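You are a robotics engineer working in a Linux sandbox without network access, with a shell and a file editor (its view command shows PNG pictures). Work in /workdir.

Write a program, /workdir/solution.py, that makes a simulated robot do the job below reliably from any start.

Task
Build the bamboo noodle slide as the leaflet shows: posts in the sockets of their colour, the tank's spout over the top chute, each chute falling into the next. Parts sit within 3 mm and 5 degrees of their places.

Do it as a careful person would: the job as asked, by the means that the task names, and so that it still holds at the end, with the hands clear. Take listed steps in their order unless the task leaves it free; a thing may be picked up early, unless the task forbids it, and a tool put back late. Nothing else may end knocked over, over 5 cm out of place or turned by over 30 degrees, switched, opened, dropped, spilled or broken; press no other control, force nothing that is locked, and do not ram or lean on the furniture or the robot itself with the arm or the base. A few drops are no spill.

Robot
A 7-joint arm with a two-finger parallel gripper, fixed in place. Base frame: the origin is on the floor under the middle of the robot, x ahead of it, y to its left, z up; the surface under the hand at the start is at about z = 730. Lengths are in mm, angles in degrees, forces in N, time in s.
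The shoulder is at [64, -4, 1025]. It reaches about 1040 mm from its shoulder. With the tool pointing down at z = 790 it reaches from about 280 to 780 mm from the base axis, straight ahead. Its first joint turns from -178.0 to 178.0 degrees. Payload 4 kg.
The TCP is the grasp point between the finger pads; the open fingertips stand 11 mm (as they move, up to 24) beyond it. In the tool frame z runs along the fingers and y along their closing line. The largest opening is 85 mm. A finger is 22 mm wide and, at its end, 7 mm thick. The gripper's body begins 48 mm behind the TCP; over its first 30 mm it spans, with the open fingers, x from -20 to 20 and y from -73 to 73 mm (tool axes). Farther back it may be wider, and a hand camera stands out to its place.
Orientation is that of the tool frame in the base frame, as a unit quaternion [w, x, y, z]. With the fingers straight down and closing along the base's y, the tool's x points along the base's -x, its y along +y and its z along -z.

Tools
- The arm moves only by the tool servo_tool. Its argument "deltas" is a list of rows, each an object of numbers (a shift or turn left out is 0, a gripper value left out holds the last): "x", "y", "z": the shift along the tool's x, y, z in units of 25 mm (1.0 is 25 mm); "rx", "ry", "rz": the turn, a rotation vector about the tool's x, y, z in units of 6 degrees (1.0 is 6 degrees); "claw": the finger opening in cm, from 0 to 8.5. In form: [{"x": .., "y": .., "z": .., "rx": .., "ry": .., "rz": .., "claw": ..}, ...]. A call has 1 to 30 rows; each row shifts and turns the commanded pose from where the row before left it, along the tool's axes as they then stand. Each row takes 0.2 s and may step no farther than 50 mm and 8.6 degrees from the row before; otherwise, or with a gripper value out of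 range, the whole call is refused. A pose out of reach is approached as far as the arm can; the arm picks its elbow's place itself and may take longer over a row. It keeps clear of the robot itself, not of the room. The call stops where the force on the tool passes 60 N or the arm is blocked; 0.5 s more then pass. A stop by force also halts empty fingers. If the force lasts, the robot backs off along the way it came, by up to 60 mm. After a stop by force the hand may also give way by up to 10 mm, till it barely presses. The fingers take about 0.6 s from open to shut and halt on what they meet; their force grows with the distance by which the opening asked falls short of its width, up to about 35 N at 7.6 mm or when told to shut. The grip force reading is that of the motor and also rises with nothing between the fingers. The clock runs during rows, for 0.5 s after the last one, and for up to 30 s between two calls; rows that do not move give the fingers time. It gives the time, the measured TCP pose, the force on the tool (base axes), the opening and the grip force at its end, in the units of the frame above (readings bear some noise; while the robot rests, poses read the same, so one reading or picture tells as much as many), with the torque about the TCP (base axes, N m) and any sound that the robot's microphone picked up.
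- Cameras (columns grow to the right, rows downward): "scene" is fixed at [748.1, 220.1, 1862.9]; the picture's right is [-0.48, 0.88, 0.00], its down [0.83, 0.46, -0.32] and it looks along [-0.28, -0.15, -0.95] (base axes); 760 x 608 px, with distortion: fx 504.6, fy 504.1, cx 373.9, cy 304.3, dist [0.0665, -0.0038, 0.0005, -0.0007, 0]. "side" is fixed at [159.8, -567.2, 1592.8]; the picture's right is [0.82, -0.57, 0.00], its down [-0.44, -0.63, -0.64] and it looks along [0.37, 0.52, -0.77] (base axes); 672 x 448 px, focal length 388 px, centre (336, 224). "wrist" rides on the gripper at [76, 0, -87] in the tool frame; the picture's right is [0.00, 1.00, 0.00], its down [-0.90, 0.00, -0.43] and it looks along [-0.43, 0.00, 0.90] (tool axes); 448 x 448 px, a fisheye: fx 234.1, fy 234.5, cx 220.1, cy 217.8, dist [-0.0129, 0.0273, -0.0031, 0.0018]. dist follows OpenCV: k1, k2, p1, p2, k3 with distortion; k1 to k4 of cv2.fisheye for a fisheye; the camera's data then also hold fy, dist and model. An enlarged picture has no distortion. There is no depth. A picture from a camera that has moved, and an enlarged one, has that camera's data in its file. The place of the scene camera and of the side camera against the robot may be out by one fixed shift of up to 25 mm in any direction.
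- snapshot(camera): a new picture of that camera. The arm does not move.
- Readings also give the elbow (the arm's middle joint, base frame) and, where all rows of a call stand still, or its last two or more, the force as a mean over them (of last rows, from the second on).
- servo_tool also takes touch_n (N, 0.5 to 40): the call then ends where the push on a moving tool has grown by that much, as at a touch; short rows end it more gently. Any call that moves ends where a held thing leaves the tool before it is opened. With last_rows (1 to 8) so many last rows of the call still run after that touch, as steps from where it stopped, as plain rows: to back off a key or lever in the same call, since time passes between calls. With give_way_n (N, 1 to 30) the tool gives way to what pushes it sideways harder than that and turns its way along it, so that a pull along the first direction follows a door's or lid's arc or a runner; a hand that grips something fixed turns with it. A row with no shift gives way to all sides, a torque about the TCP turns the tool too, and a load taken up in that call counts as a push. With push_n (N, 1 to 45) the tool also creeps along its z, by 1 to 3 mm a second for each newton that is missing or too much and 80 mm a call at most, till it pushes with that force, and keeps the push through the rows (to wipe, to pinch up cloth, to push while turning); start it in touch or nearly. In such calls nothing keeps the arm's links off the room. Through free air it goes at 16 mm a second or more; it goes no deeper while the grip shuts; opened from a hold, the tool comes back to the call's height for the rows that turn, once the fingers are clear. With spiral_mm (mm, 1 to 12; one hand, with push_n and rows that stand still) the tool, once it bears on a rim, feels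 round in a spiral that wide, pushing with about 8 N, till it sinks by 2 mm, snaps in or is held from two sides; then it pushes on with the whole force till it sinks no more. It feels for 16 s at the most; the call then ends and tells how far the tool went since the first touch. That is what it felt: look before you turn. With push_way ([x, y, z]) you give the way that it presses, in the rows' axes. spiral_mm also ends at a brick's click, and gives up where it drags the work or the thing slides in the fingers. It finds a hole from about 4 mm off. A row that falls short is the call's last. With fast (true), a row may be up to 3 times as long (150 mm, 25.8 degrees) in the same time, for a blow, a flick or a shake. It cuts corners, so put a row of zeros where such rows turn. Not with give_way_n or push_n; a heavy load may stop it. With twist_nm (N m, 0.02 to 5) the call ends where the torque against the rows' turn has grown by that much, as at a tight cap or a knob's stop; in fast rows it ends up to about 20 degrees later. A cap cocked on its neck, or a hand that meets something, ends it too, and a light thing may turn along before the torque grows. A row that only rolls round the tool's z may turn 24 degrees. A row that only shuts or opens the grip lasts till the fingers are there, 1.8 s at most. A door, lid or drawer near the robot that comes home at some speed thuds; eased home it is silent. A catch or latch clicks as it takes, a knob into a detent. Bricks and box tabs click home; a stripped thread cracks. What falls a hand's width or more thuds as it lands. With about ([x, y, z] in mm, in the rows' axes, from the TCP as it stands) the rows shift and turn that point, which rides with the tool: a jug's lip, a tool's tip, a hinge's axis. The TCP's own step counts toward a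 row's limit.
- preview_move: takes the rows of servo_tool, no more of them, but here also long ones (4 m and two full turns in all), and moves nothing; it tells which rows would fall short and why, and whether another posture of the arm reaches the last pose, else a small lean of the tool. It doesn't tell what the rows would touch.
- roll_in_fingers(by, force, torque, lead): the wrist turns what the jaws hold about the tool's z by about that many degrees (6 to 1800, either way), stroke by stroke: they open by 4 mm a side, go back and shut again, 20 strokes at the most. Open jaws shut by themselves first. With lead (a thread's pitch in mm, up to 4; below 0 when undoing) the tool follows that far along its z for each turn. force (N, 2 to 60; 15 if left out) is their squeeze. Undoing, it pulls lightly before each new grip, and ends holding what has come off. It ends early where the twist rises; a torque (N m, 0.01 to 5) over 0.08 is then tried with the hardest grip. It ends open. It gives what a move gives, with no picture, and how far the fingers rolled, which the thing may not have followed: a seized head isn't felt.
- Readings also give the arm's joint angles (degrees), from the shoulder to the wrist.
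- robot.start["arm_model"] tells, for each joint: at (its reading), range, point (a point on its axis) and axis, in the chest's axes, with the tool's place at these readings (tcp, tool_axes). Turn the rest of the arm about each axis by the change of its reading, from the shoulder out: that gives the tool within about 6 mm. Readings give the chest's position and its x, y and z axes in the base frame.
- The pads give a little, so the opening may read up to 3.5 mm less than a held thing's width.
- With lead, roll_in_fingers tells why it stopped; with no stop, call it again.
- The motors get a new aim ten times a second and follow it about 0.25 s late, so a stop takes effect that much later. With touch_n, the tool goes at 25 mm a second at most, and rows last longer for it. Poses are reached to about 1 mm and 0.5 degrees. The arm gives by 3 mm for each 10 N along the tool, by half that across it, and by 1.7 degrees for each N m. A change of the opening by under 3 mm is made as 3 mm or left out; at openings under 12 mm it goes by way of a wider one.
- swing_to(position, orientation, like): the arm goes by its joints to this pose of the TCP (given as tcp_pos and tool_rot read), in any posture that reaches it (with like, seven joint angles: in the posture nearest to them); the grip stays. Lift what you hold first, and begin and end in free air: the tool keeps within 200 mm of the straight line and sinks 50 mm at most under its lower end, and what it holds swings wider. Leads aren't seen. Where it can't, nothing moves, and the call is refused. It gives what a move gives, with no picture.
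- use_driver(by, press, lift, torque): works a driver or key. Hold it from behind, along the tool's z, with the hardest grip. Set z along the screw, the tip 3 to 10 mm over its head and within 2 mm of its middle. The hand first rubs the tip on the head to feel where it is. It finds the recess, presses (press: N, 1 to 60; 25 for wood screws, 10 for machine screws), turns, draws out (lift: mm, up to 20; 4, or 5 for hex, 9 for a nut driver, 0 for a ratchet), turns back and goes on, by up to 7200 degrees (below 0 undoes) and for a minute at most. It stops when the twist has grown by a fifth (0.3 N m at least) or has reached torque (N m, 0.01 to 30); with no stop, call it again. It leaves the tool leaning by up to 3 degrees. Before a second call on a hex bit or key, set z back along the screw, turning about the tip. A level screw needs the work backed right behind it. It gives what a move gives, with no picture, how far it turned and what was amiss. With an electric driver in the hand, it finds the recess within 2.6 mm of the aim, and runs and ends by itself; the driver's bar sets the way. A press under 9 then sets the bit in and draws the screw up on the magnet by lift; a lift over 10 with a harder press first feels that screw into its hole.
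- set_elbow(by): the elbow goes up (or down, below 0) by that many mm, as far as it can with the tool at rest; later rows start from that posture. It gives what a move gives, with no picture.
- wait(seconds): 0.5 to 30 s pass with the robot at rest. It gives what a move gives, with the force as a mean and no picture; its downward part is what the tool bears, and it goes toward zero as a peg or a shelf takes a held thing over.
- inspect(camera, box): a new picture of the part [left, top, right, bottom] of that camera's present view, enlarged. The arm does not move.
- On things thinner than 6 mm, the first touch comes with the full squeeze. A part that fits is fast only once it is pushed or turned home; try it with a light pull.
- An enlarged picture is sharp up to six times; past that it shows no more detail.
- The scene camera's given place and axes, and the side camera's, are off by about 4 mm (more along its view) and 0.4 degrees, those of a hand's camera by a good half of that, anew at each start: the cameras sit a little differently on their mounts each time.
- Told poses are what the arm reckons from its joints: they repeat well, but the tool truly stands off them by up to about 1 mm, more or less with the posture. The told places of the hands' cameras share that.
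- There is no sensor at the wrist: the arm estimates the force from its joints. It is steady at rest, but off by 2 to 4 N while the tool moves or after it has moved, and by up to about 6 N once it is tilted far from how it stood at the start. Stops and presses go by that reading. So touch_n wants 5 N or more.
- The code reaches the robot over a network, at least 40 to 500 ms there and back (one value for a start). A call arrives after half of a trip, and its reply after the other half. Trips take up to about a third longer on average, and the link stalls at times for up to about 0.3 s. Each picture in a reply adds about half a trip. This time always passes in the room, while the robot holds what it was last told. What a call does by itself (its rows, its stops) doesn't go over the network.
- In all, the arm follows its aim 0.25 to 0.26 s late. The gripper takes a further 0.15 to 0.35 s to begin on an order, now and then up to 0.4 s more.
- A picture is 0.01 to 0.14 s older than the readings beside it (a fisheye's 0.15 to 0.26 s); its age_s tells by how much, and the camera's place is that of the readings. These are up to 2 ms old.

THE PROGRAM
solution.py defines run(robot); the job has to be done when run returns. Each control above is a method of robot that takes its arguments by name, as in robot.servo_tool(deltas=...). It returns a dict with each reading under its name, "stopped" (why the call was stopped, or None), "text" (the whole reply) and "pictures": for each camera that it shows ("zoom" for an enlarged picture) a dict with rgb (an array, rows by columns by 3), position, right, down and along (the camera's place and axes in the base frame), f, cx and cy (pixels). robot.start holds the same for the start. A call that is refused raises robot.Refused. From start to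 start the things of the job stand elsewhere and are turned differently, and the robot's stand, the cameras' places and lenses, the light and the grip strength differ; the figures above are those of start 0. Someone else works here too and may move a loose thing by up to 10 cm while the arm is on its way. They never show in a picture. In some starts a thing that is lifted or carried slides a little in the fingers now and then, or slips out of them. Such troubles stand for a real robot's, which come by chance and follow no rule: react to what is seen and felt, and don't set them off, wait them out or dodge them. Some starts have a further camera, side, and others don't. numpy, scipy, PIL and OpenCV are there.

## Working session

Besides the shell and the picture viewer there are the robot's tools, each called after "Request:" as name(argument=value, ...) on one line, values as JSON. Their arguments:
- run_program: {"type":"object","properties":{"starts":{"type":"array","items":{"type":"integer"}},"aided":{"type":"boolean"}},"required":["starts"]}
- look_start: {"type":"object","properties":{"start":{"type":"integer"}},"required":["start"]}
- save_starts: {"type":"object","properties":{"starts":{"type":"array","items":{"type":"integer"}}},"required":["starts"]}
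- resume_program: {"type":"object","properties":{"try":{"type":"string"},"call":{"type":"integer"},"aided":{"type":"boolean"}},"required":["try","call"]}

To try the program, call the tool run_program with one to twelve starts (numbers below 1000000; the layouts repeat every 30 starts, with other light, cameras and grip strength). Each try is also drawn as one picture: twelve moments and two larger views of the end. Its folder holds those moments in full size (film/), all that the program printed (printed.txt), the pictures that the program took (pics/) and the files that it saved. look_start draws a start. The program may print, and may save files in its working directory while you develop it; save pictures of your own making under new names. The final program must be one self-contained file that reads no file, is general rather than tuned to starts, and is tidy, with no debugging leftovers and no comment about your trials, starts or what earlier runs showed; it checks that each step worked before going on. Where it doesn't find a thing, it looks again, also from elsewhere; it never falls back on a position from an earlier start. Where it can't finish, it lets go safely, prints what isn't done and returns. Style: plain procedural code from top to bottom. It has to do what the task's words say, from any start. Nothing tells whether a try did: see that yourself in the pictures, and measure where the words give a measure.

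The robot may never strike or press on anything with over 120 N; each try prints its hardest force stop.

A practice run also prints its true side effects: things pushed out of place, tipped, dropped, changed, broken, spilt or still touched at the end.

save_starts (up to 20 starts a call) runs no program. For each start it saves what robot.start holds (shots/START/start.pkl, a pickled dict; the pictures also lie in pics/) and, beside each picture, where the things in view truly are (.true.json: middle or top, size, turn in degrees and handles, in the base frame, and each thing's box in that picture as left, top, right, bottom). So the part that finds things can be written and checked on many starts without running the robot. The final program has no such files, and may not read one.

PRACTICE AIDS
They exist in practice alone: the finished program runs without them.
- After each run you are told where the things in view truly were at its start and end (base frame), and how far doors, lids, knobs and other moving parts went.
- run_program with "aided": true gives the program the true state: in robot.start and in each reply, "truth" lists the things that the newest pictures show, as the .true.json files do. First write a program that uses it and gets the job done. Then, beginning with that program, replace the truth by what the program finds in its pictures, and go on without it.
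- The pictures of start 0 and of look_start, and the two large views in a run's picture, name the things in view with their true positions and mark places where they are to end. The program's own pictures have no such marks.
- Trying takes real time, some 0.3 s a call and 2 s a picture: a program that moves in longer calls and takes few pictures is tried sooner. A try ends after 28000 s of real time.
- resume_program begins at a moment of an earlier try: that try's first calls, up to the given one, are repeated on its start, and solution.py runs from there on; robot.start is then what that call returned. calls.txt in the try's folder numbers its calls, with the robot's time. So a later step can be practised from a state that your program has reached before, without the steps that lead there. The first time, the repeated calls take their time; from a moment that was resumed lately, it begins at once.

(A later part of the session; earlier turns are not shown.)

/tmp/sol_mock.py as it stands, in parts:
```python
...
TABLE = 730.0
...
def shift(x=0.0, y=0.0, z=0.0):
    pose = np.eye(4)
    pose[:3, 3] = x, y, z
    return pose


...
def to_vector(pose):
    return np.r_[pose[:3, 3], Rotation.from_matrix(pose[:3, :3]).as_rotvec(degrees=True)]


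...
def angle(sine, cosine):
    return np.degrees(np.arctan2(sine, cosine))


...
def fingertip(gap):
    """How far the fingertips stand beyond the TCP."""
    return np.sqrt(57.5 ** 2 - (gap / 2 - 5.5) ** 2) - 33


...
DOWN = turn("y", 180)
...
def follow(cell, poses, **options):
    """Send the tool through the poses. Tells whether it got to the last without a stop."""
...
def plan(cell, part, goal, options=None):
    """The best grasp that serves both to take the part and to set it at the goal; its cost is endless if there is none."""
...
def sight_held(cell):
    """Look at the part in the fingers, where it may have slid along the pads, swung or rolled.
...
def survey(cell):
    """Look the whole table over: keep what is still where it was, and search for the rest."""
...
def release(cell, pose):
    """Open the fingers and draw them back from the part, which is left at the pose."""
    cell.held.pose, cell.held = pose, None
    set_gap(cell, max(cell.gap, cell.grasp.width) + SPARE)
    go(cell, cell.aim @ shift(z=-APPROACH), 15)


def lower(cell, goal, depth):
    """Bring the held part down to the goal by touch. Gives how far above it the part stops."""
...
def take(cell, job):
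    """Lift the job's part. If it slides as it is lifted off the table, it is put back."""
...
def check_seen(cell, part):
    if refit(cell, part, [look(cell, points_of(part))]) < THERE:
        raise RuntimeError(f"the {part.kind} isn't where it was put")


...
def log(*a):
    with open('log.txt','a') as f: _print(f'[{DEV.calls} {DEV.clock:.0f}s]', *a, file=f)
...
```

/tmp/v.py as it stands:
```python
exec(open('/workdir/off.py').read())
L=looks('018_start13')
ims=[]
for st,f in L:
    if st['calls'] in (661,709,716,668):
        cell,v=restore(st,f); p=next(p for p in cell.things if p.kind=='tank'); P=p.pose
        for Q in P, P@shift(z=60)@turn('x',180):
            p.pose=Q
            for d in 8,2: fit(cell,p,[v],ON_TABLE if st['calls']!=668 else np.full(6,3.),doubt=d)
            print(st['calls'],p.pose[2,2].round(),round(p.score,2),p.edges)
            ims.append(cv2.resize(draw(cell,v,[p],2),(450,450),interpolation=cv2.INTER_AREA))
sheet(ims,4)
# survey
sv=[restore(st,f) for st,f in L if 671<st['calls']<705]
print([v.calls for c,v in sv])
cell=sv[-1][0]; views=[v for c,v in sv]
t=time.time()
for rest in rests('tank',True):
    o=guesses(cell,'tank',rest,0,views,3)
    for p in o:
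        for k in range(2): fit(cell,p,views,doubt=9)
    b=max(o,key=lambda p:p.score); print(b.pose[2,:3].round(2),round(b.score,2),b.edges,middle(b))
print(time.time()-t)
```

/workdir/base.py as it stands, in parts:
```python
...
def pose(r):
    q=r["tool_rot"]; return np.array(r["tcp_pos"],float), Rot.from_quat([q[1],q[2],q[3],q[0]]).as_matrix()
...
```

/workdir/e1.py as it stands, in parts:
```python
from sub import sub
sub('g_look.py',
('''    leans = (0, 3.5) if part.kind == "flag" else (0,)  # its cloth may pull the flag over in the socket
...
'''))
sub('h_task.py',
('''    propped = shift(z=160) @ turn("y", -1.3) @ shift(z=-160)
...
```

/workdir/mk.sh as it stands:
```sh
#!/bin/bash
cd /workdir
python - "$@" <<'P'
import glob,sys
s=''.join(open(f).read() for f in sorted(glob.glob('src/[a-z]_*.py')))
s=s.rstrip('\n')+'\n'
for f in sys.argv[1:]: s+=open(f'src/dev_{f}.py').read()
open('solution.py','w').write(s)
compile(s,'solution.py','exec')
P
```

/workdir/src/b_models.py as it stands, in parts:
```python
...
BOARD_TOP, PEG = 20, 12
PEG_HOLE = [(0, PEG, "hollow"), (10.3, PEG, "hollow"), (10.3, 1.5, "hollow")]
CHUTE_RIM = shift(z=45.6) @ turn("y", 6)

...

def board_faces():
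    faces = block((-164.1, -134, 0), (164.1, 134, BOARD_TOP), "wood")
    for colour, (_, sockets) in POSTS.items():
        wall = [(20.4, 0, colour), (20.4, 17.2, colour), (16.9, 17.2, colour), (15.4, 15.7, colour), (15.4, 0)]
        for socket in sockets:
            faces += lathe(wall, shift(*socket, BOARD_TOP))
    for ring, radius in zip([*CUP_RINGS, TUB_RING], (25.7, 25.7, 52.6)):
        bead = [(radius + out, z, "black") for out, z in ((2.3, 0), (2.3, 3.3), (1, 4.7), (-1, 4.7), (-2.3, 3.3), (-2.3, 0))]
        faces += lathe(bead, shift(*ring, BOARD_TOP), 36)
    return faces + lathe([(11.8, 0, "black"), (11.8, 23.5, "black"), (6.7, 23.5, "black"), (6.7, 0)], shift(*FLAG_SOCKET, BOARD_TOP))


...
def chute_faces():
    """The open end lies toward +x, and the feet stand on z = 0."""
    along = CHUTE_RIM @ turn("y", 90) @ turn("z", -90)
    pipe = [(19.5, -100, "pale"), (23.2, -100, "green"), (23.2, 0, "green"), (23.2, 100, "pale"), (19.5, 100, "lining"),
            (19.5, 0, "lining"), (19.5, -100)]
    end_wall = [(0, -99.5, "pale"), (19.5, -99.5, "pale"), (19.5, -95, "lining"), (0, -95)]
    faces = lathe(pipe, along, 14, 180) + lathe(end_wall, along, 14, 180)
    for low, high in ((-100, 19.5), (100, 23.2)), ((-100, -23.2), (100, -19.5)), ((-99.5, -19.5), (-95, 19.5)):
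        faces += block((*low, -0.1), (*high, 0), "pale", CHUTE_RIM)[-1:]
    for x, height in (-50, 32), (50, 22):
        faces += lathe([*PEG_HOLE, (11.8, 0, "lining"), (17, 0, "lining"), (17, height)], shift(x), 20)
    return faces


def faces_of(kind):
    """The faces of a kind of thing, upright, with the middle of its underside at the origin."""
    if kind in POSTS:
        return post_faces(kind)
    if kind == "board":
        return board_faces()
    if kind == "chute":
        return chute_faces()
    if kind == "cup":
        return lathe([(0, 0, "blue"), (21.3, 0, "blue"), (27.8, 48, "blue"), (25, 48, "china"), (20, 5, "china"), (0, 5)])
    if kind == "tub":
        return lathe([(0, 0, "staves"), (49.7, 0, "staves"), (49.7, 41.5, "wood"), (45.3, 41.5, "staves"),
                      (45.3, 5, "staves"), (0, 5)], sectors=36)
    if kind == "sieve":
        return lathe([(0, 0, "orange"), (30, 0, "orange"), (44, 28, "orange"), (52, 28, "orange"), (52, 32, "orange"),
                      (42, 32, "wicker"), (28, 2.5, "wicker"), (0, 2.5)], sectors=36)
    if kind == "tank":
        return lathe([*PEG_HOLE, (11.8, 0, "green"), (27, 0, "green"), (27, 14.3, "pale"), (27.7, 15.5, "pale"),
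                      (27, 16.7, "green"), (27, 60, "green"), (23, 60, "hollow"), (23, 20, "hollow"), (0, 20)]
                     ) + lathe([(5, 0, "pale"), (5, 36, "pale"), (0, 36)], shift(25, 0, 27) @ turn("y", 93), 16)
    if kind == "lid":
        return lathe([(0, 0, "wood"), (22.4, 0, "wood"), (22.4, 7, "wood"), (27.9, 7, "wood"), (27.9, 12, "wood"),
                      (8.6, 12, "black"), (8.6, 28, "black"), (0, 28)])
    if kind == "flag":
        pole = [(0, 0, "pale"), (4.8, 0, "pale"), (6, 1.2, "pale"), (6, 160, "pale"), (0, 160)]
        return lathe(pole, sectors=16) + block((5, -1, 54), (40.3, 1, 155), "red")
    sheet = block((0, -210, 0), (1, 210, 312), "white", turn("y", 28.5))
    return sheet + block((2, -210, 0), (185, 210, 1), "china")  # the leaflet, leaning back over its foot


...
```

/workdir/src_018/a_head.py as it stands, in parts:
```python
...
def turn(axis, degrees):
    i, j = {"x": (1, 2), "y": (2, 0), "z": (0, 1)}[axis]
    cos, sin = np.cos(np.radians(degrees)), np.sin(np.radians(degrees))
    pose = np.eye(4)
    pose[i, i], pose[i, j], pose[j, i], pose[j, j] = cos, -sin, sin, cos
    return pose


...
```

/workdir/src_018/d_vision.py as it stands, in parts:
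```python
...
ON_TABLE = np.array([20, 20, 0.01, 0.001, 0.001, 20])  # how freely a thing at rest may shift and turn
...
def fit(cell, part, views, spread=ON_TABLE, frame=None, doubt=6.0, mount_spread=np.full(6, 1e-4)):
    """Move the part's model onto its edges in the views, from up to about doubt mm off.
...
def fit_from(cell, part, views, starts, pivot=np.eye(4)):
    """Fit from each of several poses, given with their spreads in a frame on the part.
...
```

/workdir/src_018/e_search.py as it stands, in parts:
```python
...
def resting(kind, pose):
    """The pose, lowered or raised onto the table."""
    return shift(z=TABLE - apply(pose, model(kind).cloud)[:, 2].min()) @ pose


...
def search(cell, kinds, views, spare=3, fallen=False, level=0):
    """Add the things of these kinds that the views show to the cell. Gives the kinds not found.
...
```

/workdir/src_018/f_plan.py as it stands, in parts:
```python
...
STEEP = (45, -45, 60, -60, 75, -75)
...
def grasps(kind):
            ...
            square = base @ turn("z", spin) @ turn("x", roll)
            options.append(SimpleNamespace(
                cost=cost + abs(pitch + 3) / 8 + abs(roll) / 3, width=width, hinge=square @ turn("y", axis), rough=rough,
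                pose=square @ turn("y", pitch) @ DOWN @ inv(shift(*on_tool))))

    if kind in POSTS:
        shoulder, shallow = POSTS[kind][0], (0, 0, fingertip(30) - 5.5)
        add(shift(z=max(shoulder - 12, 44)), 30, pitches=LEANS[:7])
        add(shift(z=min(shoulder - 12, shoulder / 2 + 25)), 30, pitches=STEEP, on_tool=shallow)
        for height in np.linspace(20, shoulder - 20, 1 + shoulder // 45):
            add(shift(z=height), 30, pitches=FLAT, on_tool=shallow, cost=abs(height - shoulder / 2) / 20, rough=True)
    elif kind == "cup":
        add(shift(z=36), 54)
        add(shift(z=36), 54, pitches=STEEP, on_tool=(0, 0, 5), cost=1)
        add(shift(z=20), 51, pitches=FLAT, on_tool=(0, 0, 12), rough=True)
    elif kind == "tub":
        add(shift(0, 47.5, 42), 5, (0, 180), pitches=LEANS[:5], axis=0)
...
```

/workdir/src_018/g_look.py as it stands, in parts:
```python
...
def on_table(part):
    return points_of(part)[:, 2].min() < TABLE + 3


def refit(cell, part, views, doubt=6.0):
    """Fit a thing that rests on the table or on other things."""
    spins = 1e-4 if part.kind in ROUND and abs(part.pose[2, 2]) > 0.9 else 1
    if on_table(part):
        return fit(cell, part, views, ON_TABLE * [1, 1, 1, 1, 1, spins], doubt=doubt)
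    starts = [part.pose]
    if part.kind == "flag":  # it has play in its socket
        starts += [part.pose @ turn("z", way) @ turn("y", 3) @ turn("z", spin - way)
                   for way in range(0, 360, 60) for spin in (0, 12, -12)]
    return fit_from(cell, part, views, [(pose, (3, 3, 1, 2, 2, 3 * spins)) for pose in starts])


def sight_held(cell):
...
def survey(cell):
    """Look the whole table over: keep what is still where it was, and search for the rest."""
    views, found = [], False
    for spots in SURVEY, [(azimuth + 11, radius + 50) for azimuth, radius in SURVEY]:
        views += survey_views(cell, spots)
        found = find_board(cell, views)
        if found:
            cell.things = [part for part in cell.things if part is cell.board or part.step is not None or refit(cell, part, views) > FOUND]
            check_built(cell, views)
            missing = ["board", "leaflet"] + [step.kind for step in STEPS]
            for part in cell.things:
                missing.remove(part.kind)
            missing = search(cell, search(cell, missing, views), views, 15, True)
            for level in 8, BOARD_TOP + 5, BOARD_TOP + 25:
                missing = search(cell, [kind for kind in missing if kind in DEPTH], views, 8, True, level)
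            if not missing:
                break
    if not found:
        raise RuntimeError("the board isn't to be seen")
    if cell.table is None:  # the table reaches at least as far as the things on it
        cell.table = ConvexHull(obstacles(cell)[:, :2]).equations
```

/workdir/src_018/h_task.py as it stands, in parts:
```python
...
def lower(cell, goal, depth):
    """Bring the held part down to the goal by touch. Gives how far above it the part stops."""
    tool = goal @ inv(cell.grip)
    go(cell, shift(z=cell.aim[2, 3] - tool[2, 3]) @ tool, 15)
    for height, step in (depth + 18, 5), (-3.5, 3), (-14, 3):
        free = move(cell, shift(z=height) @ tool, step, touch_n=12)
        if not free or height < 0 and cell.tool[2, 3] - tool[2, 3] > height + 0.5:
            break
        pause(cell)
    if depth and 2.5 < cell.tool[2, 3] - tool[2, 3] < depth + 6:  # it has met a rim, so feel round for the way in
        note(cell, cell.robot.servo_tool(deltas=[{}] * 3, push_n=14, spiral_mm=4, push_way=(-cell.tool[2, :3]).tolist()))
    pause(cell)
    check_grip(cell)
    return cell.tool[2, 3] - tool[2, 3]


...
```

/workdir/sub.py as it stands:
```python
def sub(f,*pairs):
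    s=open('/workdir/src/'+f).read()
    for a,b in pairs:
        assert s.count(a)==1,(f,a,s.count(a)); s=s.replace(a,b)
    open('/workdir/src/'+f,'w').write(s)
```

View /workdir/pics/m1.png

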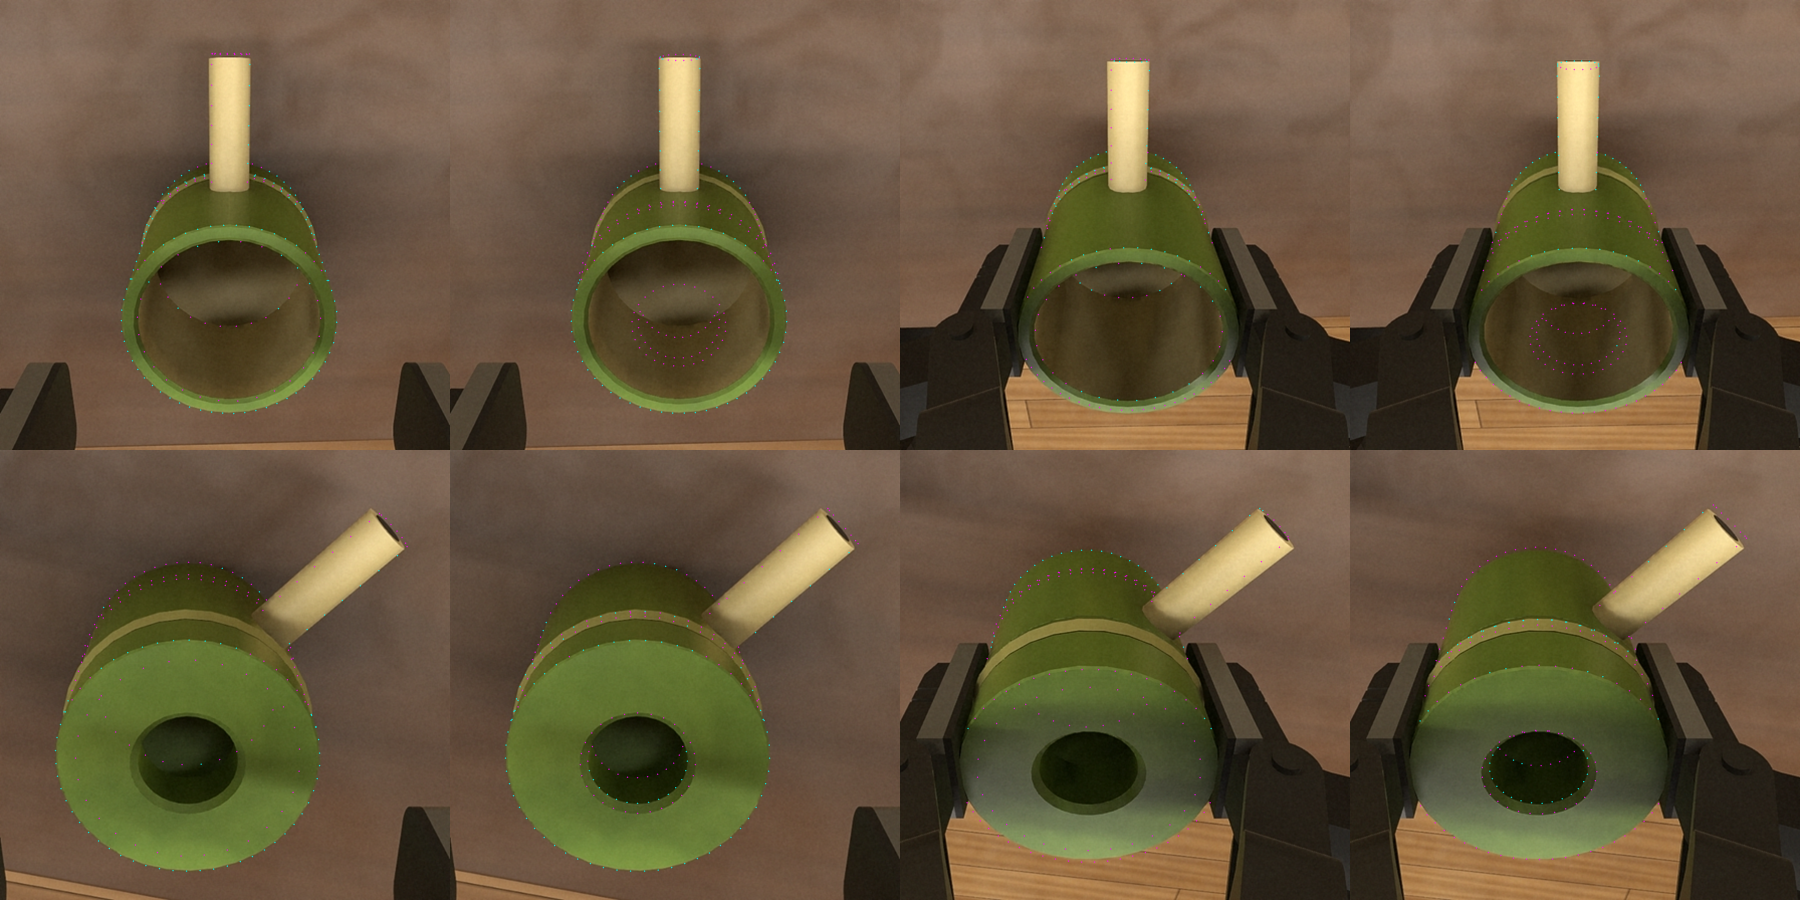

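```bash
cd /workdir; python - <<'E'
from sub import sub
sub('b_models.py',
('''PEG_HOLE = [(0, PEG, "hollow"), (10.3, PEG, "hollow"), (10.3, 1.5, "hollow")]
''',''),
('''def board_faces():''','''def peg_hole(colour):
    return [(0, PEG, "black"), (10.3, PEG, "black"), (10.3, 1.5, colour), (11.8, 0, colour)]


def board_faces():'''),
('''[*PEG_HOLE, (11.8, 0, "lining"), (17, 0''','''[*peg_hole("lining"), (17, 0'''),
('''[*PEG_HOLE, (11.8, 0, "green"), (27, 0''','''[*peg_hole("green"), (27, 0'''))
sub('g_look.py',
('''            missing = search(cell, search(cell, missing, views), views, 15, True)
''','''            missing = search(cell, missing, views, fallen=cell.table is not None)
            missing = search(cell, missing, views, 15, True)
'''),
('''    if on_table(part):
        return fit(cell, part, views, ON_TABLE * [1, 1, 1, 1, 1, spins], doubt=doubt)
    starts = [part.pose]
''','''    starts = [part.pose]
    if on_table(part):
        if part.kind in ("cup", "tank") and abs(part.pose[2, 2]) > 0.9:  # its outline is much the same upside down
            starts.append(resting(part.kind, part.pose @ turn("x", 180)))
            return fit_from(cell, part, views, [(pose, ON_TABLE * [1, 1, 1, 1, 1, spins]) for pose in starts])
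        return fit(cell, part, views, ON_TABLE * [1, 1, 1, 1, 1, spins], doubt=doubt)
'''))
sub('h_task.py',('> height + 0.5:','> height + 1.5:'))
sub('f_plan.py',('''pitches=STEEP, on_tool=shallow)''','''pitches=STEEP, on_tool=shallow, cost=3)'''))
E
python /tmp/v.py | head -8; for d in runs/017_start* runs/018_start*; do echo $d; grep -A14 "take sieve" $d/log.txt | grep -E "take sieve|fit sieve|gripped|slip|PRINT" | sed 's/  */ /g' | cut -c1-130; done
```

```text
661 1.0 0.62 209
661 -1.0 0.41 216
668 1.0 0.5 186
668 -1.0 0.28 201
709 1.0 0.37 193
709 -1.0 0.5 201
716 1.0 0.23 182
716 -1.0 0.34 192
runs/017_start0
[153 262s] take sieve [ 489.82 -200.11 730. ] cost 1.9 tilt 0 joints [-31. 42. 100. -0. 38. 3.] goal [360.22 135.36 764. ]
[159 271s] fit sieve 0.90 n166 d [-0.35 -0.84 0. 0. 0. -0. ] at [ 489.47 -200.95 730. ]
[162 275s] fit sieve 0.84 n151 d [-0.09 0.53 -0. -0. -0. 0. ] at [ 489.73 -199.58 730. ]
[166 281s] gripped 10.8 off [-0.07 -0.15 -0.1 0.14 0.08 0.12] j3 1.3
[169 284s] slip True 0.72 [0.51 0.57 0.49 0.35 0.27] 10.8
[173 289s] slip True 0.67 [ 0.27 -0.08 0.28 0.1 0.48] 10.8
[178 294s] slip True 0.67 [-0.04 -0.27 0.24 0.07 0.61] 10.8
runs/017_start1
[244 416s] take sieve [487.69 -80.51 730. ] cost 2.0 tilt 0 joints [-17. 38. 109. -0. 33. 0.] goal [392.94 259.61 764. ]
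[250 425s] fit sieve 0.90 n166 d [-0.09 0.26 0. 0. 0. -0. ] at [487.6 -80.25 730. ]
[253 428s] fit sieve 0.86 n149 d [ 0.17 0.2 -0. -0. -0. 0. ] at [487.86 -80.32 730. ]
[265 444s] PRINT Looking again, since the grip on the sieve is wrong.
[297 481s] take sieve [ 479.67 -102.15 730. ] cost 1.8 tilt 0 joints [ -8. 38. 110. -0. 32. 6.] goal [392.6 259.73 764. ]
[301 492s] fit sieve 0.92 n168 d [ 0.43 0.73 0. -0. 0. 0. ] at [ 480.1 -101.41 730. ]
[304 496s] fit sieve 0.84 n151 d [ 0.56 1.02 -0. 0. -0. -0. ] at [ 480.23 -101.13 730. ]
[308 502s] gripped 11.0 off [ 0.36 -0.36 -0.2 -0.11 0. 0.22] j3 0.2
[311 505s] slip True 0.78 [-0.59 -1.2 1.36 -0.29 -0.02] 11.0
[315 511s] slip True 0.71 [ 0.71 -1.24 0.42 0.12 0.18] 11.0
[320 515s] slip True 0.71 [ 0.89 -1.09 1.33 -0.43 -0.24] 11.0
runs/017_start2
[157 276s] take sieve [ 519.03 -131.45 730. ] cost 1.7 tilt 0 joints [-22. 42. 99. -0. 39. 7.] goal [393.61 210.39 764. ]
[163 285s] fit sieve 0.91 n168 d [ 0.52 -1.06 0. 0. 0. -0. ] at [ 519.55 -132.51 730. ]
[166 288s] fit sieve 0.86 n152 d [ 0.46 -1.06 -0. -0. -0. -0. ] at [ 519.49 -132.51 730. ]
[178 304s] PRINT Looking again, since the grip on the sieve is wrong.
[210 341s] fit sieve 0.82 n758 d [ 0.85 8.33 -0. -0. 0. 0. ] at [ 520.34 -124.18 730. ]
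[210 341s] take sieve [ 520.34 -124.18 730. ] cost 1.9 tilt 0 joints [-10. 42. 99. 0. 39. -5.] goal [392.37 210.39 764. ]
[214 352s] fit sieve 0.92 n168 d [-0.01 -0.58 0. -0. 0. -0. ] at [ 520.33 -124.76 730. ]
[217 356s] fit sieve 0.83 n153 d [ 0.46 -0.2 -0. 0. -0. 0. ] at [ 520.8 -124.38 730. ]
[229 372s] PRINT Looking again, since the grip on the sieve is wrong.
[261 410s] fit sieve 0.13 n757 d [-0.06 -2.66 -0. -0. 0. 0. ] at [ 520.74 -127.04 730. ]
[290 452s] take sieve [ 515. -141.94 730. ] cost 1.9 tilt 0 joints [-12. 42. 100. -0. 38. -3.] goal [392.3 210.29 764. ]
[295 458s] fit sieve 0.91 n168 d [ 0.31 -0.65 0. -0. 0. 0. ] at [ 515.31 -142.59 730. ]
[298 461s] fit sieve 0.83 n153 d [ 0.65 -0.1 -0. 0. -0. 0. ] at [ 515.65 -142.04 730. ]
[310 478s] PRINT Looking again, since the grip on the sieve is wrong.
[342 515s] take sieve [ 501.51 -158.87 730. ] cost 1.8 tilt 0 joints [-14. 41. 101. -0. 37. -1.] goal [392.43 210.38 764. ]
[346 525s] fit sieve 0.92 n168 d [-0.07 -0.56 0. -0. 0. -0. ] at [ 501.44 -159.44 730. ]
[349 529s] fit sieve 0.83 n152 d [ 0.07 -0.27 -0. 0. -0. 0. ] at [ 501.58 -159.15 730. ]
[353 534s] gripped 10.4 off [-0.31 -0.44 -0. -0. -0. 0.16] j3 0.2
[356 537s] slip True 0.75 [ 1.3 -1.14 0.45 -0.18 -0.09] 10.4
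[360 543s] slip True 0.72 [ 1.96 -0.47 -0.07 0.36 -0.01] 10.4
[365 547s] slip True 0.74 [ 1.79 -0.35 1.28 -0.26 -0.26] 10.4
runs/017_start3
[207 416s] take sieve [509.16 -74.19 730. ] cost 1.8 tilt 0 joints [ -4. 40. 105. -0. 35. 4.] goal [393.28 259.79 764. ]
[212 425s] fit sieve 0.90 n166 d [-0.36 0.06 0. -0. 0. 0. ] at [508.8 -74.13 730. ]
[215 430s] fit sieve 0.85 n149 d [-0.14 -0.21 -0. 0. -0. 0. ] at [509.02 -74.4 730. ]
[219 437s] gripped 10.9 off [ 0.03 -0.1 -0.2 0.23 -0.23 -0.14] j3 0.1
[222 441s] slip True 0.77 [ 0.28 -1.56 0.99 -1.66 -0.54] 10.9
[226 448s] slip True 0.75 [ 0.56 -1.28 1.52 -1.6 -0.21] 10.9
[231 455s] slip True 0.77 [ 0.64 -0.97 1.05 -1.45 -0.48] 10.9
runs/017_start4
[152 299s] take sieve [ 512.41 -180.28 730. ] cost 1.8 tilt 0 joints [-27. 43. 98. -0. 39. -2.] goal [423.36 173.05 764. ]
[158 308s] fit sieve 0.87 n168 d [ 0.37 -0.17 0. 0. 0. 0. ] at [ 512.78 -180.45 730. ]
[161 312s] fit sieve 0.82 n151 d [ 0.53 0.93 -0. -0. -0. 0. ] at [ 512.94 -179.35 730. ]
[165 319s] gripped 10.1 off [-0.27 -0.16 -0.2 -0.31 -0.28 -0.22] j3 1.4
[168 322s] slip True 0.69 [ 0.92 1.78 1.74 1.69 -0.01] 10.1
[172 328s] slip True 0.64 [0.05 1.48 0.1 0.98 0.9 ] 10.1
[177 333s] slip True 0.62 [0.39 1.13 1.65 1.67 0.4 ] 10.1
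runs/017_start5
[154 300s] take sieve [ 590.16 -157.04 730. ] cost 1.8 tilt 0 joints [-12. 49. 82. 0. 49. -4.] goal [481.28 184.32 764. ]
[159 309s] fit sieve 0.91 n168 d [ 0.2 -0.56 0. -0. 0. 0. ] at [ 590.36 -157.6 730. ]
[162 313s] fit sieve 0.83 n151 d [ 0.17 -0.41 -0. 0. -0. 0. ] at [ 590.33 -157.45 730. ]
[166 320s] gripped 10.8 off [-0.46 -0.56 -0.3 0.05 -0.47 -0.13] j3 0.9
[169 322s] slip True 0.78 [-0.71 -1.41 1.55 -1.17 -0.2 ] 10.8
[173 329s] slip True 0.69 [ 0.24 -1.72 0.03 -0.59 0.35] 10.8
runs/017_start6
[155 334s] take sieve [ 417.79 -366.54 730. ] cost 1.8 tilt 0 joints [-51. 45. 92. 0. 43. 5.] goal [404.94 28.03 764. ]
[161 344s] fit sieve 0.89 n168 d [ 0.26 -1.11 0. 0. 0. 0. ] at [ 418.05 -367.64 730. ]
[164 348s] fit sieve 0.83 n151 d [ 0.29 -0.99 -0. -0. 0. -0. ] at [ 418.09 -367.52 730. ]
[168 356s] gripped 10.4 off [-0.46 -0.49 -0.2 0.13 0.32 -0.05] j3 1.2
[171 358s] slip True 0.74 [ 1.69 1.23 1.21 0.64 -0.57] 10.4
[175 366s] slip True 0.7 [ 0.86 1.24 0.75 0.17 -0.24] 10.4
[180 371s] slip True 0.66 [ 0.93 0.95 1.36 0.6 -0.22] 10.4
runs/017_start7
[193 342s] take sieve [ 527.91 -232.35 730. ] cost 1.8 tilt 0 joints [-31. 46. 90. -0. 44. 1.] goal [609.41 95.05 764. ]
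[198 350s] fit sieve 0.90 n166 d [ 0.29 -0.21 0. 0. 0. 0. ] at [ 528.2 -232.56 730. ]
[201 354s] fit sieve 0.81 n152 d [ 0.63 -0.47 -0. -0. -0. -0. ] at [ 528.54 -232.81 730. ]
[205 360s] gripped 11.3 off [0.04 0.12 0.1 0.2 0.3 0.04] j3 0.7
[208 363s] slip True 0.71 [1.23 0.02 1.01 0.46 0.12] 11.3
[212 369s] slip True 0.69 [0.69 0.88 0.32 0.04 0.37] 11.3
runs/018_start0
[159 278s] take sieve [ 490.14 -198.97 730. ] cost 2.1 tilt 0 joints [-30. 41. 101. 0. 38. -2.] goal [360.83 135.79 764. ] w 10
[165 286s] fit sieve 0.90 n166 d [-0.53 -2.01 0. 0. 0. 0. ] at [ 489.61 -200.98 730. ]
[168 290s] fit sieve 0.84 n150 d [-0.05 -1.07 -0. -0. -0. -0. ] at [ 490.09 -200.04 730. ]
[172 296s] gripped 11.2 off [ 0.08 0.5 -0.5 -0.24 0.42 -0.14] j3 1.6
[175 298s] slip 1.7 0.72 [-0.7 0.12 -1.55 -1.84 -0.03] 11.2
[179 304s] slip 0.5 0.67 [-0.82 -0.45 -1.31 -1.75 0.13] 11.2
[184 308s] slip 0.6 0.67 [-0.46 -0.46 -1.31 -1.84 0.13] 11.2
runs/018_start10
[159 324s] take sieve [ 519.14 -194.42 730. ] cost 1.9 tilt 0 joints [-28. 44. 96. -0. 41. -1.] goal [392.47 158.47 764. ] w 10
[165 334s] fit sieve 0.90 n168 d [0.25 0.78 0. 0. 0. 0. ] at [ 519.38 -193.64 730. ]
[168 338s] fit sieve 0.84 n150 d [ 0.22 0.3 -0. -0. -0. -0. ] at [ 519.36 -194.12 730. ]
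[172 346s] gripped 11.2 off [ 0.1 -0.18 -0.8 0. -0. -0.08] j3 1.1
[175 349s] slip 1.0 0.71 [ 0.21 0.69 -1.5 -0.61 0.04] 11.2
[179 356s] slip 0.5 0.62 [ 0.53 0.26 -1.38 -0.25 0.34] 11.2
[184 362s] slip 0.2 0.64 [ 0.6 0.16 -1.45 -0.37 0.17] 11.2
runs/018_start11
[162 345s] take sieve [ 552.81 -212.99 730. ] cost 2.1 tilt 0 joints [-18. 47. 88. -0. 45. 4.] goal [667.32 -49.51 764. ] w 10
[166 350s] fit sieve 0.79 n152 d [ 0.95 -0.37 -0. 0. -0. 0. ] at [ 553.77 -213.36 730. ]
[170 357s] gripped 8.8 off [ 0.09 -0.8 -0.4 0.09 -0.24 -0.06] j3 -0.9
[173 360s] slip 1.0 0.74 [ 0.1 0.39 -1.35 0.48 -0.07] 8.8
[177 367s] slip 0.6 0.67 [-0.13 0.57 -1.17 0.19 -0.06] 8.8
[182 373s] slip 0.6 0.71 [ 0.15 0.29 -1.63 0.42 0.01] 8.8
runs/018_start12
[159 276s] take sieve [ 554.46 -165.17 730. ] cost 1.9 tilt 0 joints [-24. 45. 91. 0. 43. -5.] goal [435.2 167.75 764. ] w 10
[164 284s] fit sieve 0.91 n166 d [ 0.32 -0.8 0. 0. 0. -0. ] at [ 554.78 -165.97 730. ]
[167 287s] fit sieve 0.86 n149 d [ 0.22 -0.96 -0. -0. -0. -0. ] at [ 554.68 -166.12 730. ]
[173 296s] PRINT Looking again, since the grip on the sieve is wrong.
[205 335s] fit sieve 0.03 n725 d [-1.21 2.54 -0. 0. 0. -0. ] at [ 553.47 -163.58 730. ]
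[205 335s] take sieve [ 609.16 -213.14 730. ] cost 2.0 tilt 0 joints [-26. 52. 75. -0. 53. -4.] goal [434.82 167.69 764. ] w 10
[209 346s] fit sieve 0.90 n164 d [ 0.53 -0.87 0. 0. 0. 0. ] at [ 609.69 -214.01 730. ]
[212 350s] fit sieve 0.83 n150 d [ 0.55 -0.79 -0. -0. -0. 0. ] at [ 609.71 -213.92 730. ]
[216 355s] gripped 11.1 off [ 0.22 0.34 -0.1 0.11 -0.03 -0.17] j3 -1.0
[219 358s] slip 0.9 0.75 [ 0.36 -0.13 -0.96 -0.01 -0.1 ] 11.1
[223 364s] slip 0.8 0.68 [ 0.25 -0.7 -0.53 0.27 0.19] 11.1
[228 368s] slip 0.8 0.64 [-0.11 -0.66 -0.5 0.29 0.06] 11.1
runs/018_start13
[161 325s] take sieve [ 520.03 -220.82 730. ] cost 2.0 tilt 0 joints [-31. 45. 93. -0. 43. 1.] goal [392.88 108.28 764. ] w 10
[166 333s] fit sieve 0.91 n166 d [ 0.13 0.87 0. 0. 0. -0. ] at [ 520.16 -219.95 730. ]
[169 337s] fit sieve 0.86 n150 d [ 0.58 1.14 -0. -0. -0. -0. ] at [ 520.61 -219.68 730. ]
[175 348s] PRINT Looking again, since the grip on the sieve is wrong.
[207 393s] fit sieve 0.04 n841 d [-2.23 -1.57 0. 0. 0. 0. ] at [ 518.38 -221.25 730. ]
[207 393s] take sieve [ 442.21 -212.03 730. ] cost 2.1 tilt 0 joints [-35. 39. 107. -0. 34. 6.] goal [392.96 107.83 764. ] w 10
[211 403s] fit sieve 0.92 n166 d [-0.53 0.34 0. 0. 0. -0. ] at [ 441.68 -211.69 730. ]
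[214 408s] fit sieve 0.82 n149 d [ 0.36 0.85 -0. -0. -0. -0. ] at [ 442.57 -211.18 730. ]
[218 415s] gripped 10.9 off [ 0.28 0.57 -0.2 -0.3 0.2 0.29] j3 1.4
[221 418s] slip 1.2 0.76 [-0.35 -0.13 -1.15 -0.93 -0.21] 10.9
[223 422s] PRINT Looking again, since the sieve has slipped out.
[255 465s] take sieve [ 419.78 -253.19 730. ] cost 2.1 tilt 0 joints [-29. 39. 107. -0. 34. -1.] goal [393.14 107.58 764.01] w 10
[259 478s] fit sieve 0.93 n168 d [ 0.39 0.32 0. -0. 0. 0. ] at [ 420.17 -252.87 730. ]
[262 483s] fit sieve 0.85 n152 d [ 1.32 1.26 -0. 0. -0. 0. ] at [ 421.1 -251.94 730. ]
[266 490s] gripped 10.1 off [-0.12 -0.23 -0.5 0.09 0.33 -0.14] j3 0.3
[269 492s] slip 2.0 0.78 [-1.75 -0.49 -1.14 0. -0.4 ] 10.1
[273 500s] slip 0.3 0.73 [-1.99 -0.17 -1.05 0.17 -0.42] 10.1
[278 506s] slip 0.5 0.74 [-1.97 -0.49 -0.82 -0. -0.59] 10.1
runs/018_start3
[206 414s] take sieve [509.45 -74.06 730. ] cost 2.1 tilt 0 joints [ -4. 40. 105. -0. 35. 4.] goal [393.31 260.11 764. ] w 10
[211 423s] fit sieve 0.90 n168 d [-0.85 -0.69 0. -0. 0. 0. ] at [508.6 -74.75 730. ]
[214 427s] fit sieve 0.83 n149 d [-0.58 -0.09 -0. 0. -0. 0. ] at [508.88 -74.15 730. ]
[218 435s] gripped 10.9 off [ 0.63 -0.05 -0.7 0.11 0. 0.37] j3 0.3
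[221 438s] slip 1.4 0.77 [ 0.38 -1.05 -1.54 1.21 -0.33] 10.9
[225 446s] slip 0.7 0.77 [ 0.15 -0.59 -1.84 1.26 -0.16] 10.9
[230 452s] slip 0.8 0.76 [-0.15 -0.79 -1.88 1.01 -0.43] 10.9
runs/018_start8
[252 488s] take sieve [ 566.18 -196.33 730. ] cost 2.1 tilt 0 joints [-26. 48. 86. -0. 46. -3.] goal [476.71 159.41 764. ] w 10
[257 498s] fit sieve 0.89 n168 d [ 0.41 -0.52 0. 0. 0. -0. ] at [ 566.6 -196.86 730. ]
[260 502s] fit sieve 0.82 n151 d [ 0.35 -0.64 -0. -0. -0. -0. ] at [ 566.53 -196.97 730. ]
[264 510s] gripped 10.0 off [ 0.21 -0.21 -0.8 0.14 0.08 0.01] j3 0.7
[267 512s] slip 1.9 0.69 [-0.68 1.34 -1.68 -0.33 0.04] 10.0
[271 520s] slip 0.8 0.6 [ 0.01 0.3 -1.43 -0.14 0.02] 10.0
runs/018_start9
[160 308s] take sieve [565.63 -74.25 730. ] cost 2.0 tilt 0 joints [-14. 45. 93. 0. 42. -2.] goal [442.47 258.07 764. ] w 10
[165 316s] fit sieve 0.89 n166 d [ 0.17 -0.49 0. 0. 0. 0. ] at [565.8 -74.74 730. ]
[168 320s] fit sieve 0.85 n151 d [ 0.49 -0.27 -0. -0. -0. -0. ] at [566.12 -74.52 730. ]
[172 327s] gripped 11.2 off [-0.26 -0.14 -0.6 0.13 0.1 -0.16] j3 0.3
[175 330s] slip 1.7 0.75 [ 0.15 1.44 -1.34 -0.14 -0.13] 11.2
[179 336s] slip 1.1 0.7 [ 0.95 0.61 -0.93 -0.03 -0.09] 11.2
```

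```bash
cd /workdir; cat > src/dev_exp.py <<'E'

def build(cell, unsure, _build=build):
    rng = np.random.default_rng(int(abs(cell.robot.start['tcp_pos'][0]) * 10))
    survey(cell)
    _grasps, _set_gap = grasps, set_gap
    combos = [*product((43.8, 45, 46.3, 47.5), (25.9, 27.4, 28.9), (0, 7))] * 2
    rng.shuffle(combos)
    home = next(p for p in cell.things if p.kind == 'sieve').pose
    for y, z, shut in combos[:40]:
        gs = []
        for spin in (0, 180):
            square = shift(0, y, z) @ turn('z', spin)
            gs.append(SimpleNamespace(cost=0, width=10, rough=False, hinge=square, pose=square @ DOWN @ inv(shift(z=fingertip(10)))))
        globals()['grasps'] = lambda kind: gs if kind == 'sieve' else _grasps(kind)
        globals()['set_gap'] = lambda cell, gap: _set_gap(cell, gap or shut)
        try:
            sieve = next(p for p in cell.things if p.kind == 'sieve')
            job = plan(cell, sieve, home)
            take(cell, job)
            g1 = cell.gap
            top = cell.aim
            follow(cell, [shift(*d) @ top for d in [(0, 0, 20), (0, 25, 30), (0, 0, 0), (25, 0, 25), (0, 0, 0), (0, -25, 25), (0, 0, 0)]])
            sight_held(cell)
            held = to_vector(inv(job.grasp.pose @ shift(z=fingertip(10)) @ DOWN) @ job.grasp.pose @ cell.grip @ job.grasp.pose @ shift(z=fingertip(10)) @ DOWN)
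            rel = inv(cell.grip) @ shift(z=fingertip(10))
            log('TRIAL', y, z, shut, 'OK', g1, cell.gap, 'tip r', round(norm(rel[:2, 3]), 2), 'z', round(rel[2, 3], 2), 'tilt', round(np.degrees(np.arccos(-rel[2, 2])), 1))
            seat = shift(*home[:2, 3], TABLE) @ turn('z', angle(sieve.pose[1, 0], sieve.pose[0, 0]))
            lower(cell, seat, 0); release(cell, seat); check_seen(cell, sieve)
        except (RuntimeError, StopIteration, AttributeError) as e:
            log('TRIAL', y, z, shut, 'FAIL', e); cell.held = None
            try: survey(cell)
            except RuntimeError: survey(cell)
            if not any(p.kind == 'sieve' for p in cell.things): return
E
./mk.sh hooks exp; cp solution.py /tmp/sol_mock.py; sed -n 1,200p mock.py | head -80
```

```text
"""Kinematic stand-in for the robot, with a flat-shaded renderer: for catching logic errors offline."""
import sys, os, re, time, glob
import off
from off import np, cv2, SimpleNamespace, Rotation, shift, turn, apply, inv, norm, from_vector, to_vector, model, truth, thing, TABLE
class Refused(Exception): pass
class Mock:
    Refused=Refused
    def __init__(s, things, events=None):
        s.things=things; s.tool=shift(380,321,1019)@off.DOWN; s.gap=85; s.held=None; s.clock=0; s.n=0; s.events=events; s.rng=np.random.default_rng(0); s.minclear=99
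        s.start=s.reply(); s.start['pictures']={'wrist':dict(f=234.1,cx=220.1,cy=217.8)}
    def reply(s, stopped=None):
        s.n+=1
        if s.events: stopped=s.events(s) or stopped
        x,y,z,w=Rotation.from_matrix(s.tool[:3,:3]).as_quat()
        return dict(tcp_pos=s.tool[:3,3].round(3).tolist(),tool_rot=[w,x,y,z],finger_gap=s.gap,force=[0,0,0],stopped=stopped,text='',clock=s.clock,**{'joint angles':np.insert(off.joints_at(s.tool),2,0).round(1).tolist()})
    def to(s,pose):
        s.tool=pose
        if s.held: s.held.pose=pose@s.grip
        pts=np.vstack([apply(p.pose,model(p.kind).cloud[::2]) for p in s.things if p is not s.held])
        c=off.clearance(pts,pose,s.gap)
        if c<0: print('MOCK: hand hits',round(c,1),pose[:3,3],s.n)
        if off.joint_room(pose)<-4: print('MOCK: out of range',pose[:3,3],off.joints_at(pose))
    def servo_tool(s,deltas,touch_n=None,**k):
        assert 1<=len(deltas)<=30
        if touch_n and s.held: pass
        for r in deltas:
            v=np.array([r.get(a,0) for a in('x','y','z','rx','ry','rz')])*[25,25,25,6,6,6]
            if norm(v[:3])>50 or (norm(v[3:])>8.6 and norm(v[3:5])>1e-6): raise Refused('row too long')
            s.clock+=0.2
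            if v.any(): s.to(s.tool@from_vector(v))
            if touch_n and s.held and v.any():
                p=s.held; B=next(b for b in s.things if b.kind=='board').pose; deep=TABLE-apply(p.pose,model(p.kind).cloud)[:,2].min()
                for st in off.STEPS:
                    if st.kind==p.kind and norm(((B@st.pose)-p.pose)[:2,3])<4: deep=((B@st.pose)-p.pose)[2,3]
                if deep>0: s.to(shift(z=deep)@s.tool); return s.reply('touch')
            if 'claw' in r:
                want=r['claw']*10
                if want==0:
                    best=None; tip=off.fingertip(s.gap)
                    for p in s.things:
                        q=apply(inv(s.tool)@p.pose,model(p.kind).cloud); q=q[(abs(q[:,0])<13)&(abs(q[:,1])<s.gap/2+1)&(q[:,2]<tip+(4 if p.kind=="sieve" else 1.5))&(q[:,2]>tip-38)]
                        if len(q): best=p,np.ptp(q[:,1])
                    s.held,s.gap=best if best else (None,0)
                    if s.held: s.grip=inv(s.tool)@s.held.pose; s.gap={'tub':5,'sieve':12,'flag':12}.get(s.held.kind,s.gap)
                else:
                    if s.held:
                        p=s.held; low=apply(p.pose,model(p.kind).cloud)[:,2].min()
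                        p.pose=shift(z=TABLE-low if low<TABLE+8 else 0)@p.pose
                    s.held,s.gap=None,want
        if deltas[0].keys()-{'claw'}: s.touch=bool(touch_n)
        s.clock+=0.5; return s.reply()
    def wait(s,seconds): s.clock+=seconds; return s.reply()
    def swing_to(s,position,orientation,like):
        w,x,y,z=orientation; P=shift(*position); P[:3,:3]=Rotation.from_quat([x,y,z,w]).as_matrix()
        leg=off.by_joints(s.tool,P)
        for a in (.25,.5,.75): s.to(leg(a))
        s.to(P); s.clock+=3; return s.reply()
    def inspect(s,camera,box):
        c=(np.array(box,float).reshape(2,2)-[220.1,217.8])/234.1; assert min(box)>=0 and max(box)<=448
        c=np.array([[c[0,0],c[0,1]],[c[1,0],c[1,1]],[c[0,0],c[1,1]],[c[1,0],c[0,1]]]); r=norm(c,axis=1)[:,None]; c=c/r*np.tan(r.clip(0,1.0))
        f=448/np.ptp(c,axis=0).max(); ctr=224-f*(c.min(0)+c.max(0))/2; eye=s.tool@off.CAMERA; S=2
        depth=np.full((448*S,448*S),1e9,np.float32); im=np.zeros((448*S,448*S,3),np.float32)+off.COLOURS['table']
        for sh,P in [(model(p.kind),p.pose) for p in s.things]+[(off.surface(off.finger_faces(s.gap,s.tool)),np.eye(4))]:
            L=inv(eye)@P; Q=apply(L,sh.quads); N=sh.normals@L[:3,:3].T; o=(Q[:,0]*N).sum(1); U=(Q[...,:2]/Q[...,2:].clip(1)*f+ctr)*S-.5
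            col=sh.colours*(0.7+0.3*sh.normals@P[2,:3])[:,None]
            for k in np.nonzero((o<0)&(Q[...,2].min(1)>5)&(U.max(1)>0).all(1)&(U.min(1)<448*S).all(1))[0]:
                x0,y0=np.floor(U[k].min(0)).clip(0,448*S-1).astype(int); x1,y1=np.ceil(U[k].max(0)).clip(0,448*S-1).astype(int)+1
                u,v=np.meshgrid(np.arange(x0,x1),np.arange(y0,y1)); m=np.ones(u.shape,bool)
                for a,b in zip(U[k],np.roll(U[k],-1,0)): m&=(a[0]-u)*(b[1]-v)-(a[1]-v)*(b[0]-u)<1e-6
                d=o[k]/(((u+.5)/S-ctr[0])/f*N[k,0]+((v+.5)/S-ctr[1])/f*N[k,1]+N[k,2]); m&=(d<depth[y0:y1,x0:x1])&(d>0)
                depth[y0:y1,x0:x1][m]=d[m]; im[y0:y1,x0:x1][m]=col[k]
        rgb=(cv2.GaussianBlur(cv2.resize(im.astype(np.float32),(448,448),interpolation=cv2.INTER_AREA),(0,0),.7)+s.rng.normal(0,2,(448,448,3))).clip(0,255).astype(np.uint8)
        s.last=rgb; r=s.reply(); r['pictures']={'zoom':dict(rgb=rgb,position=eye[:3,3],right=eye[:3,0],down=eye[:3,1],along=eye[:3,2],f=f,cx=ctr[0],cy=ctr[1])}
        return r
def world(run):
    import pickle
    st=pickle.load(open(sorted(glob.glob(f'/workdir/runs/{run}/state_*.pkl'),key=lambda f:int(re.findall(r'\d+',f)[-1]))[0],'rb'))
    return [thing(k,P) for k,P,n in st['things']]
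def go(m,name='mock'):
    os.makedirs(f'/tmp/{name}',exist_ok=True); os.chdir(f'/tmp/{name}'); os.system('rm -f *')
```

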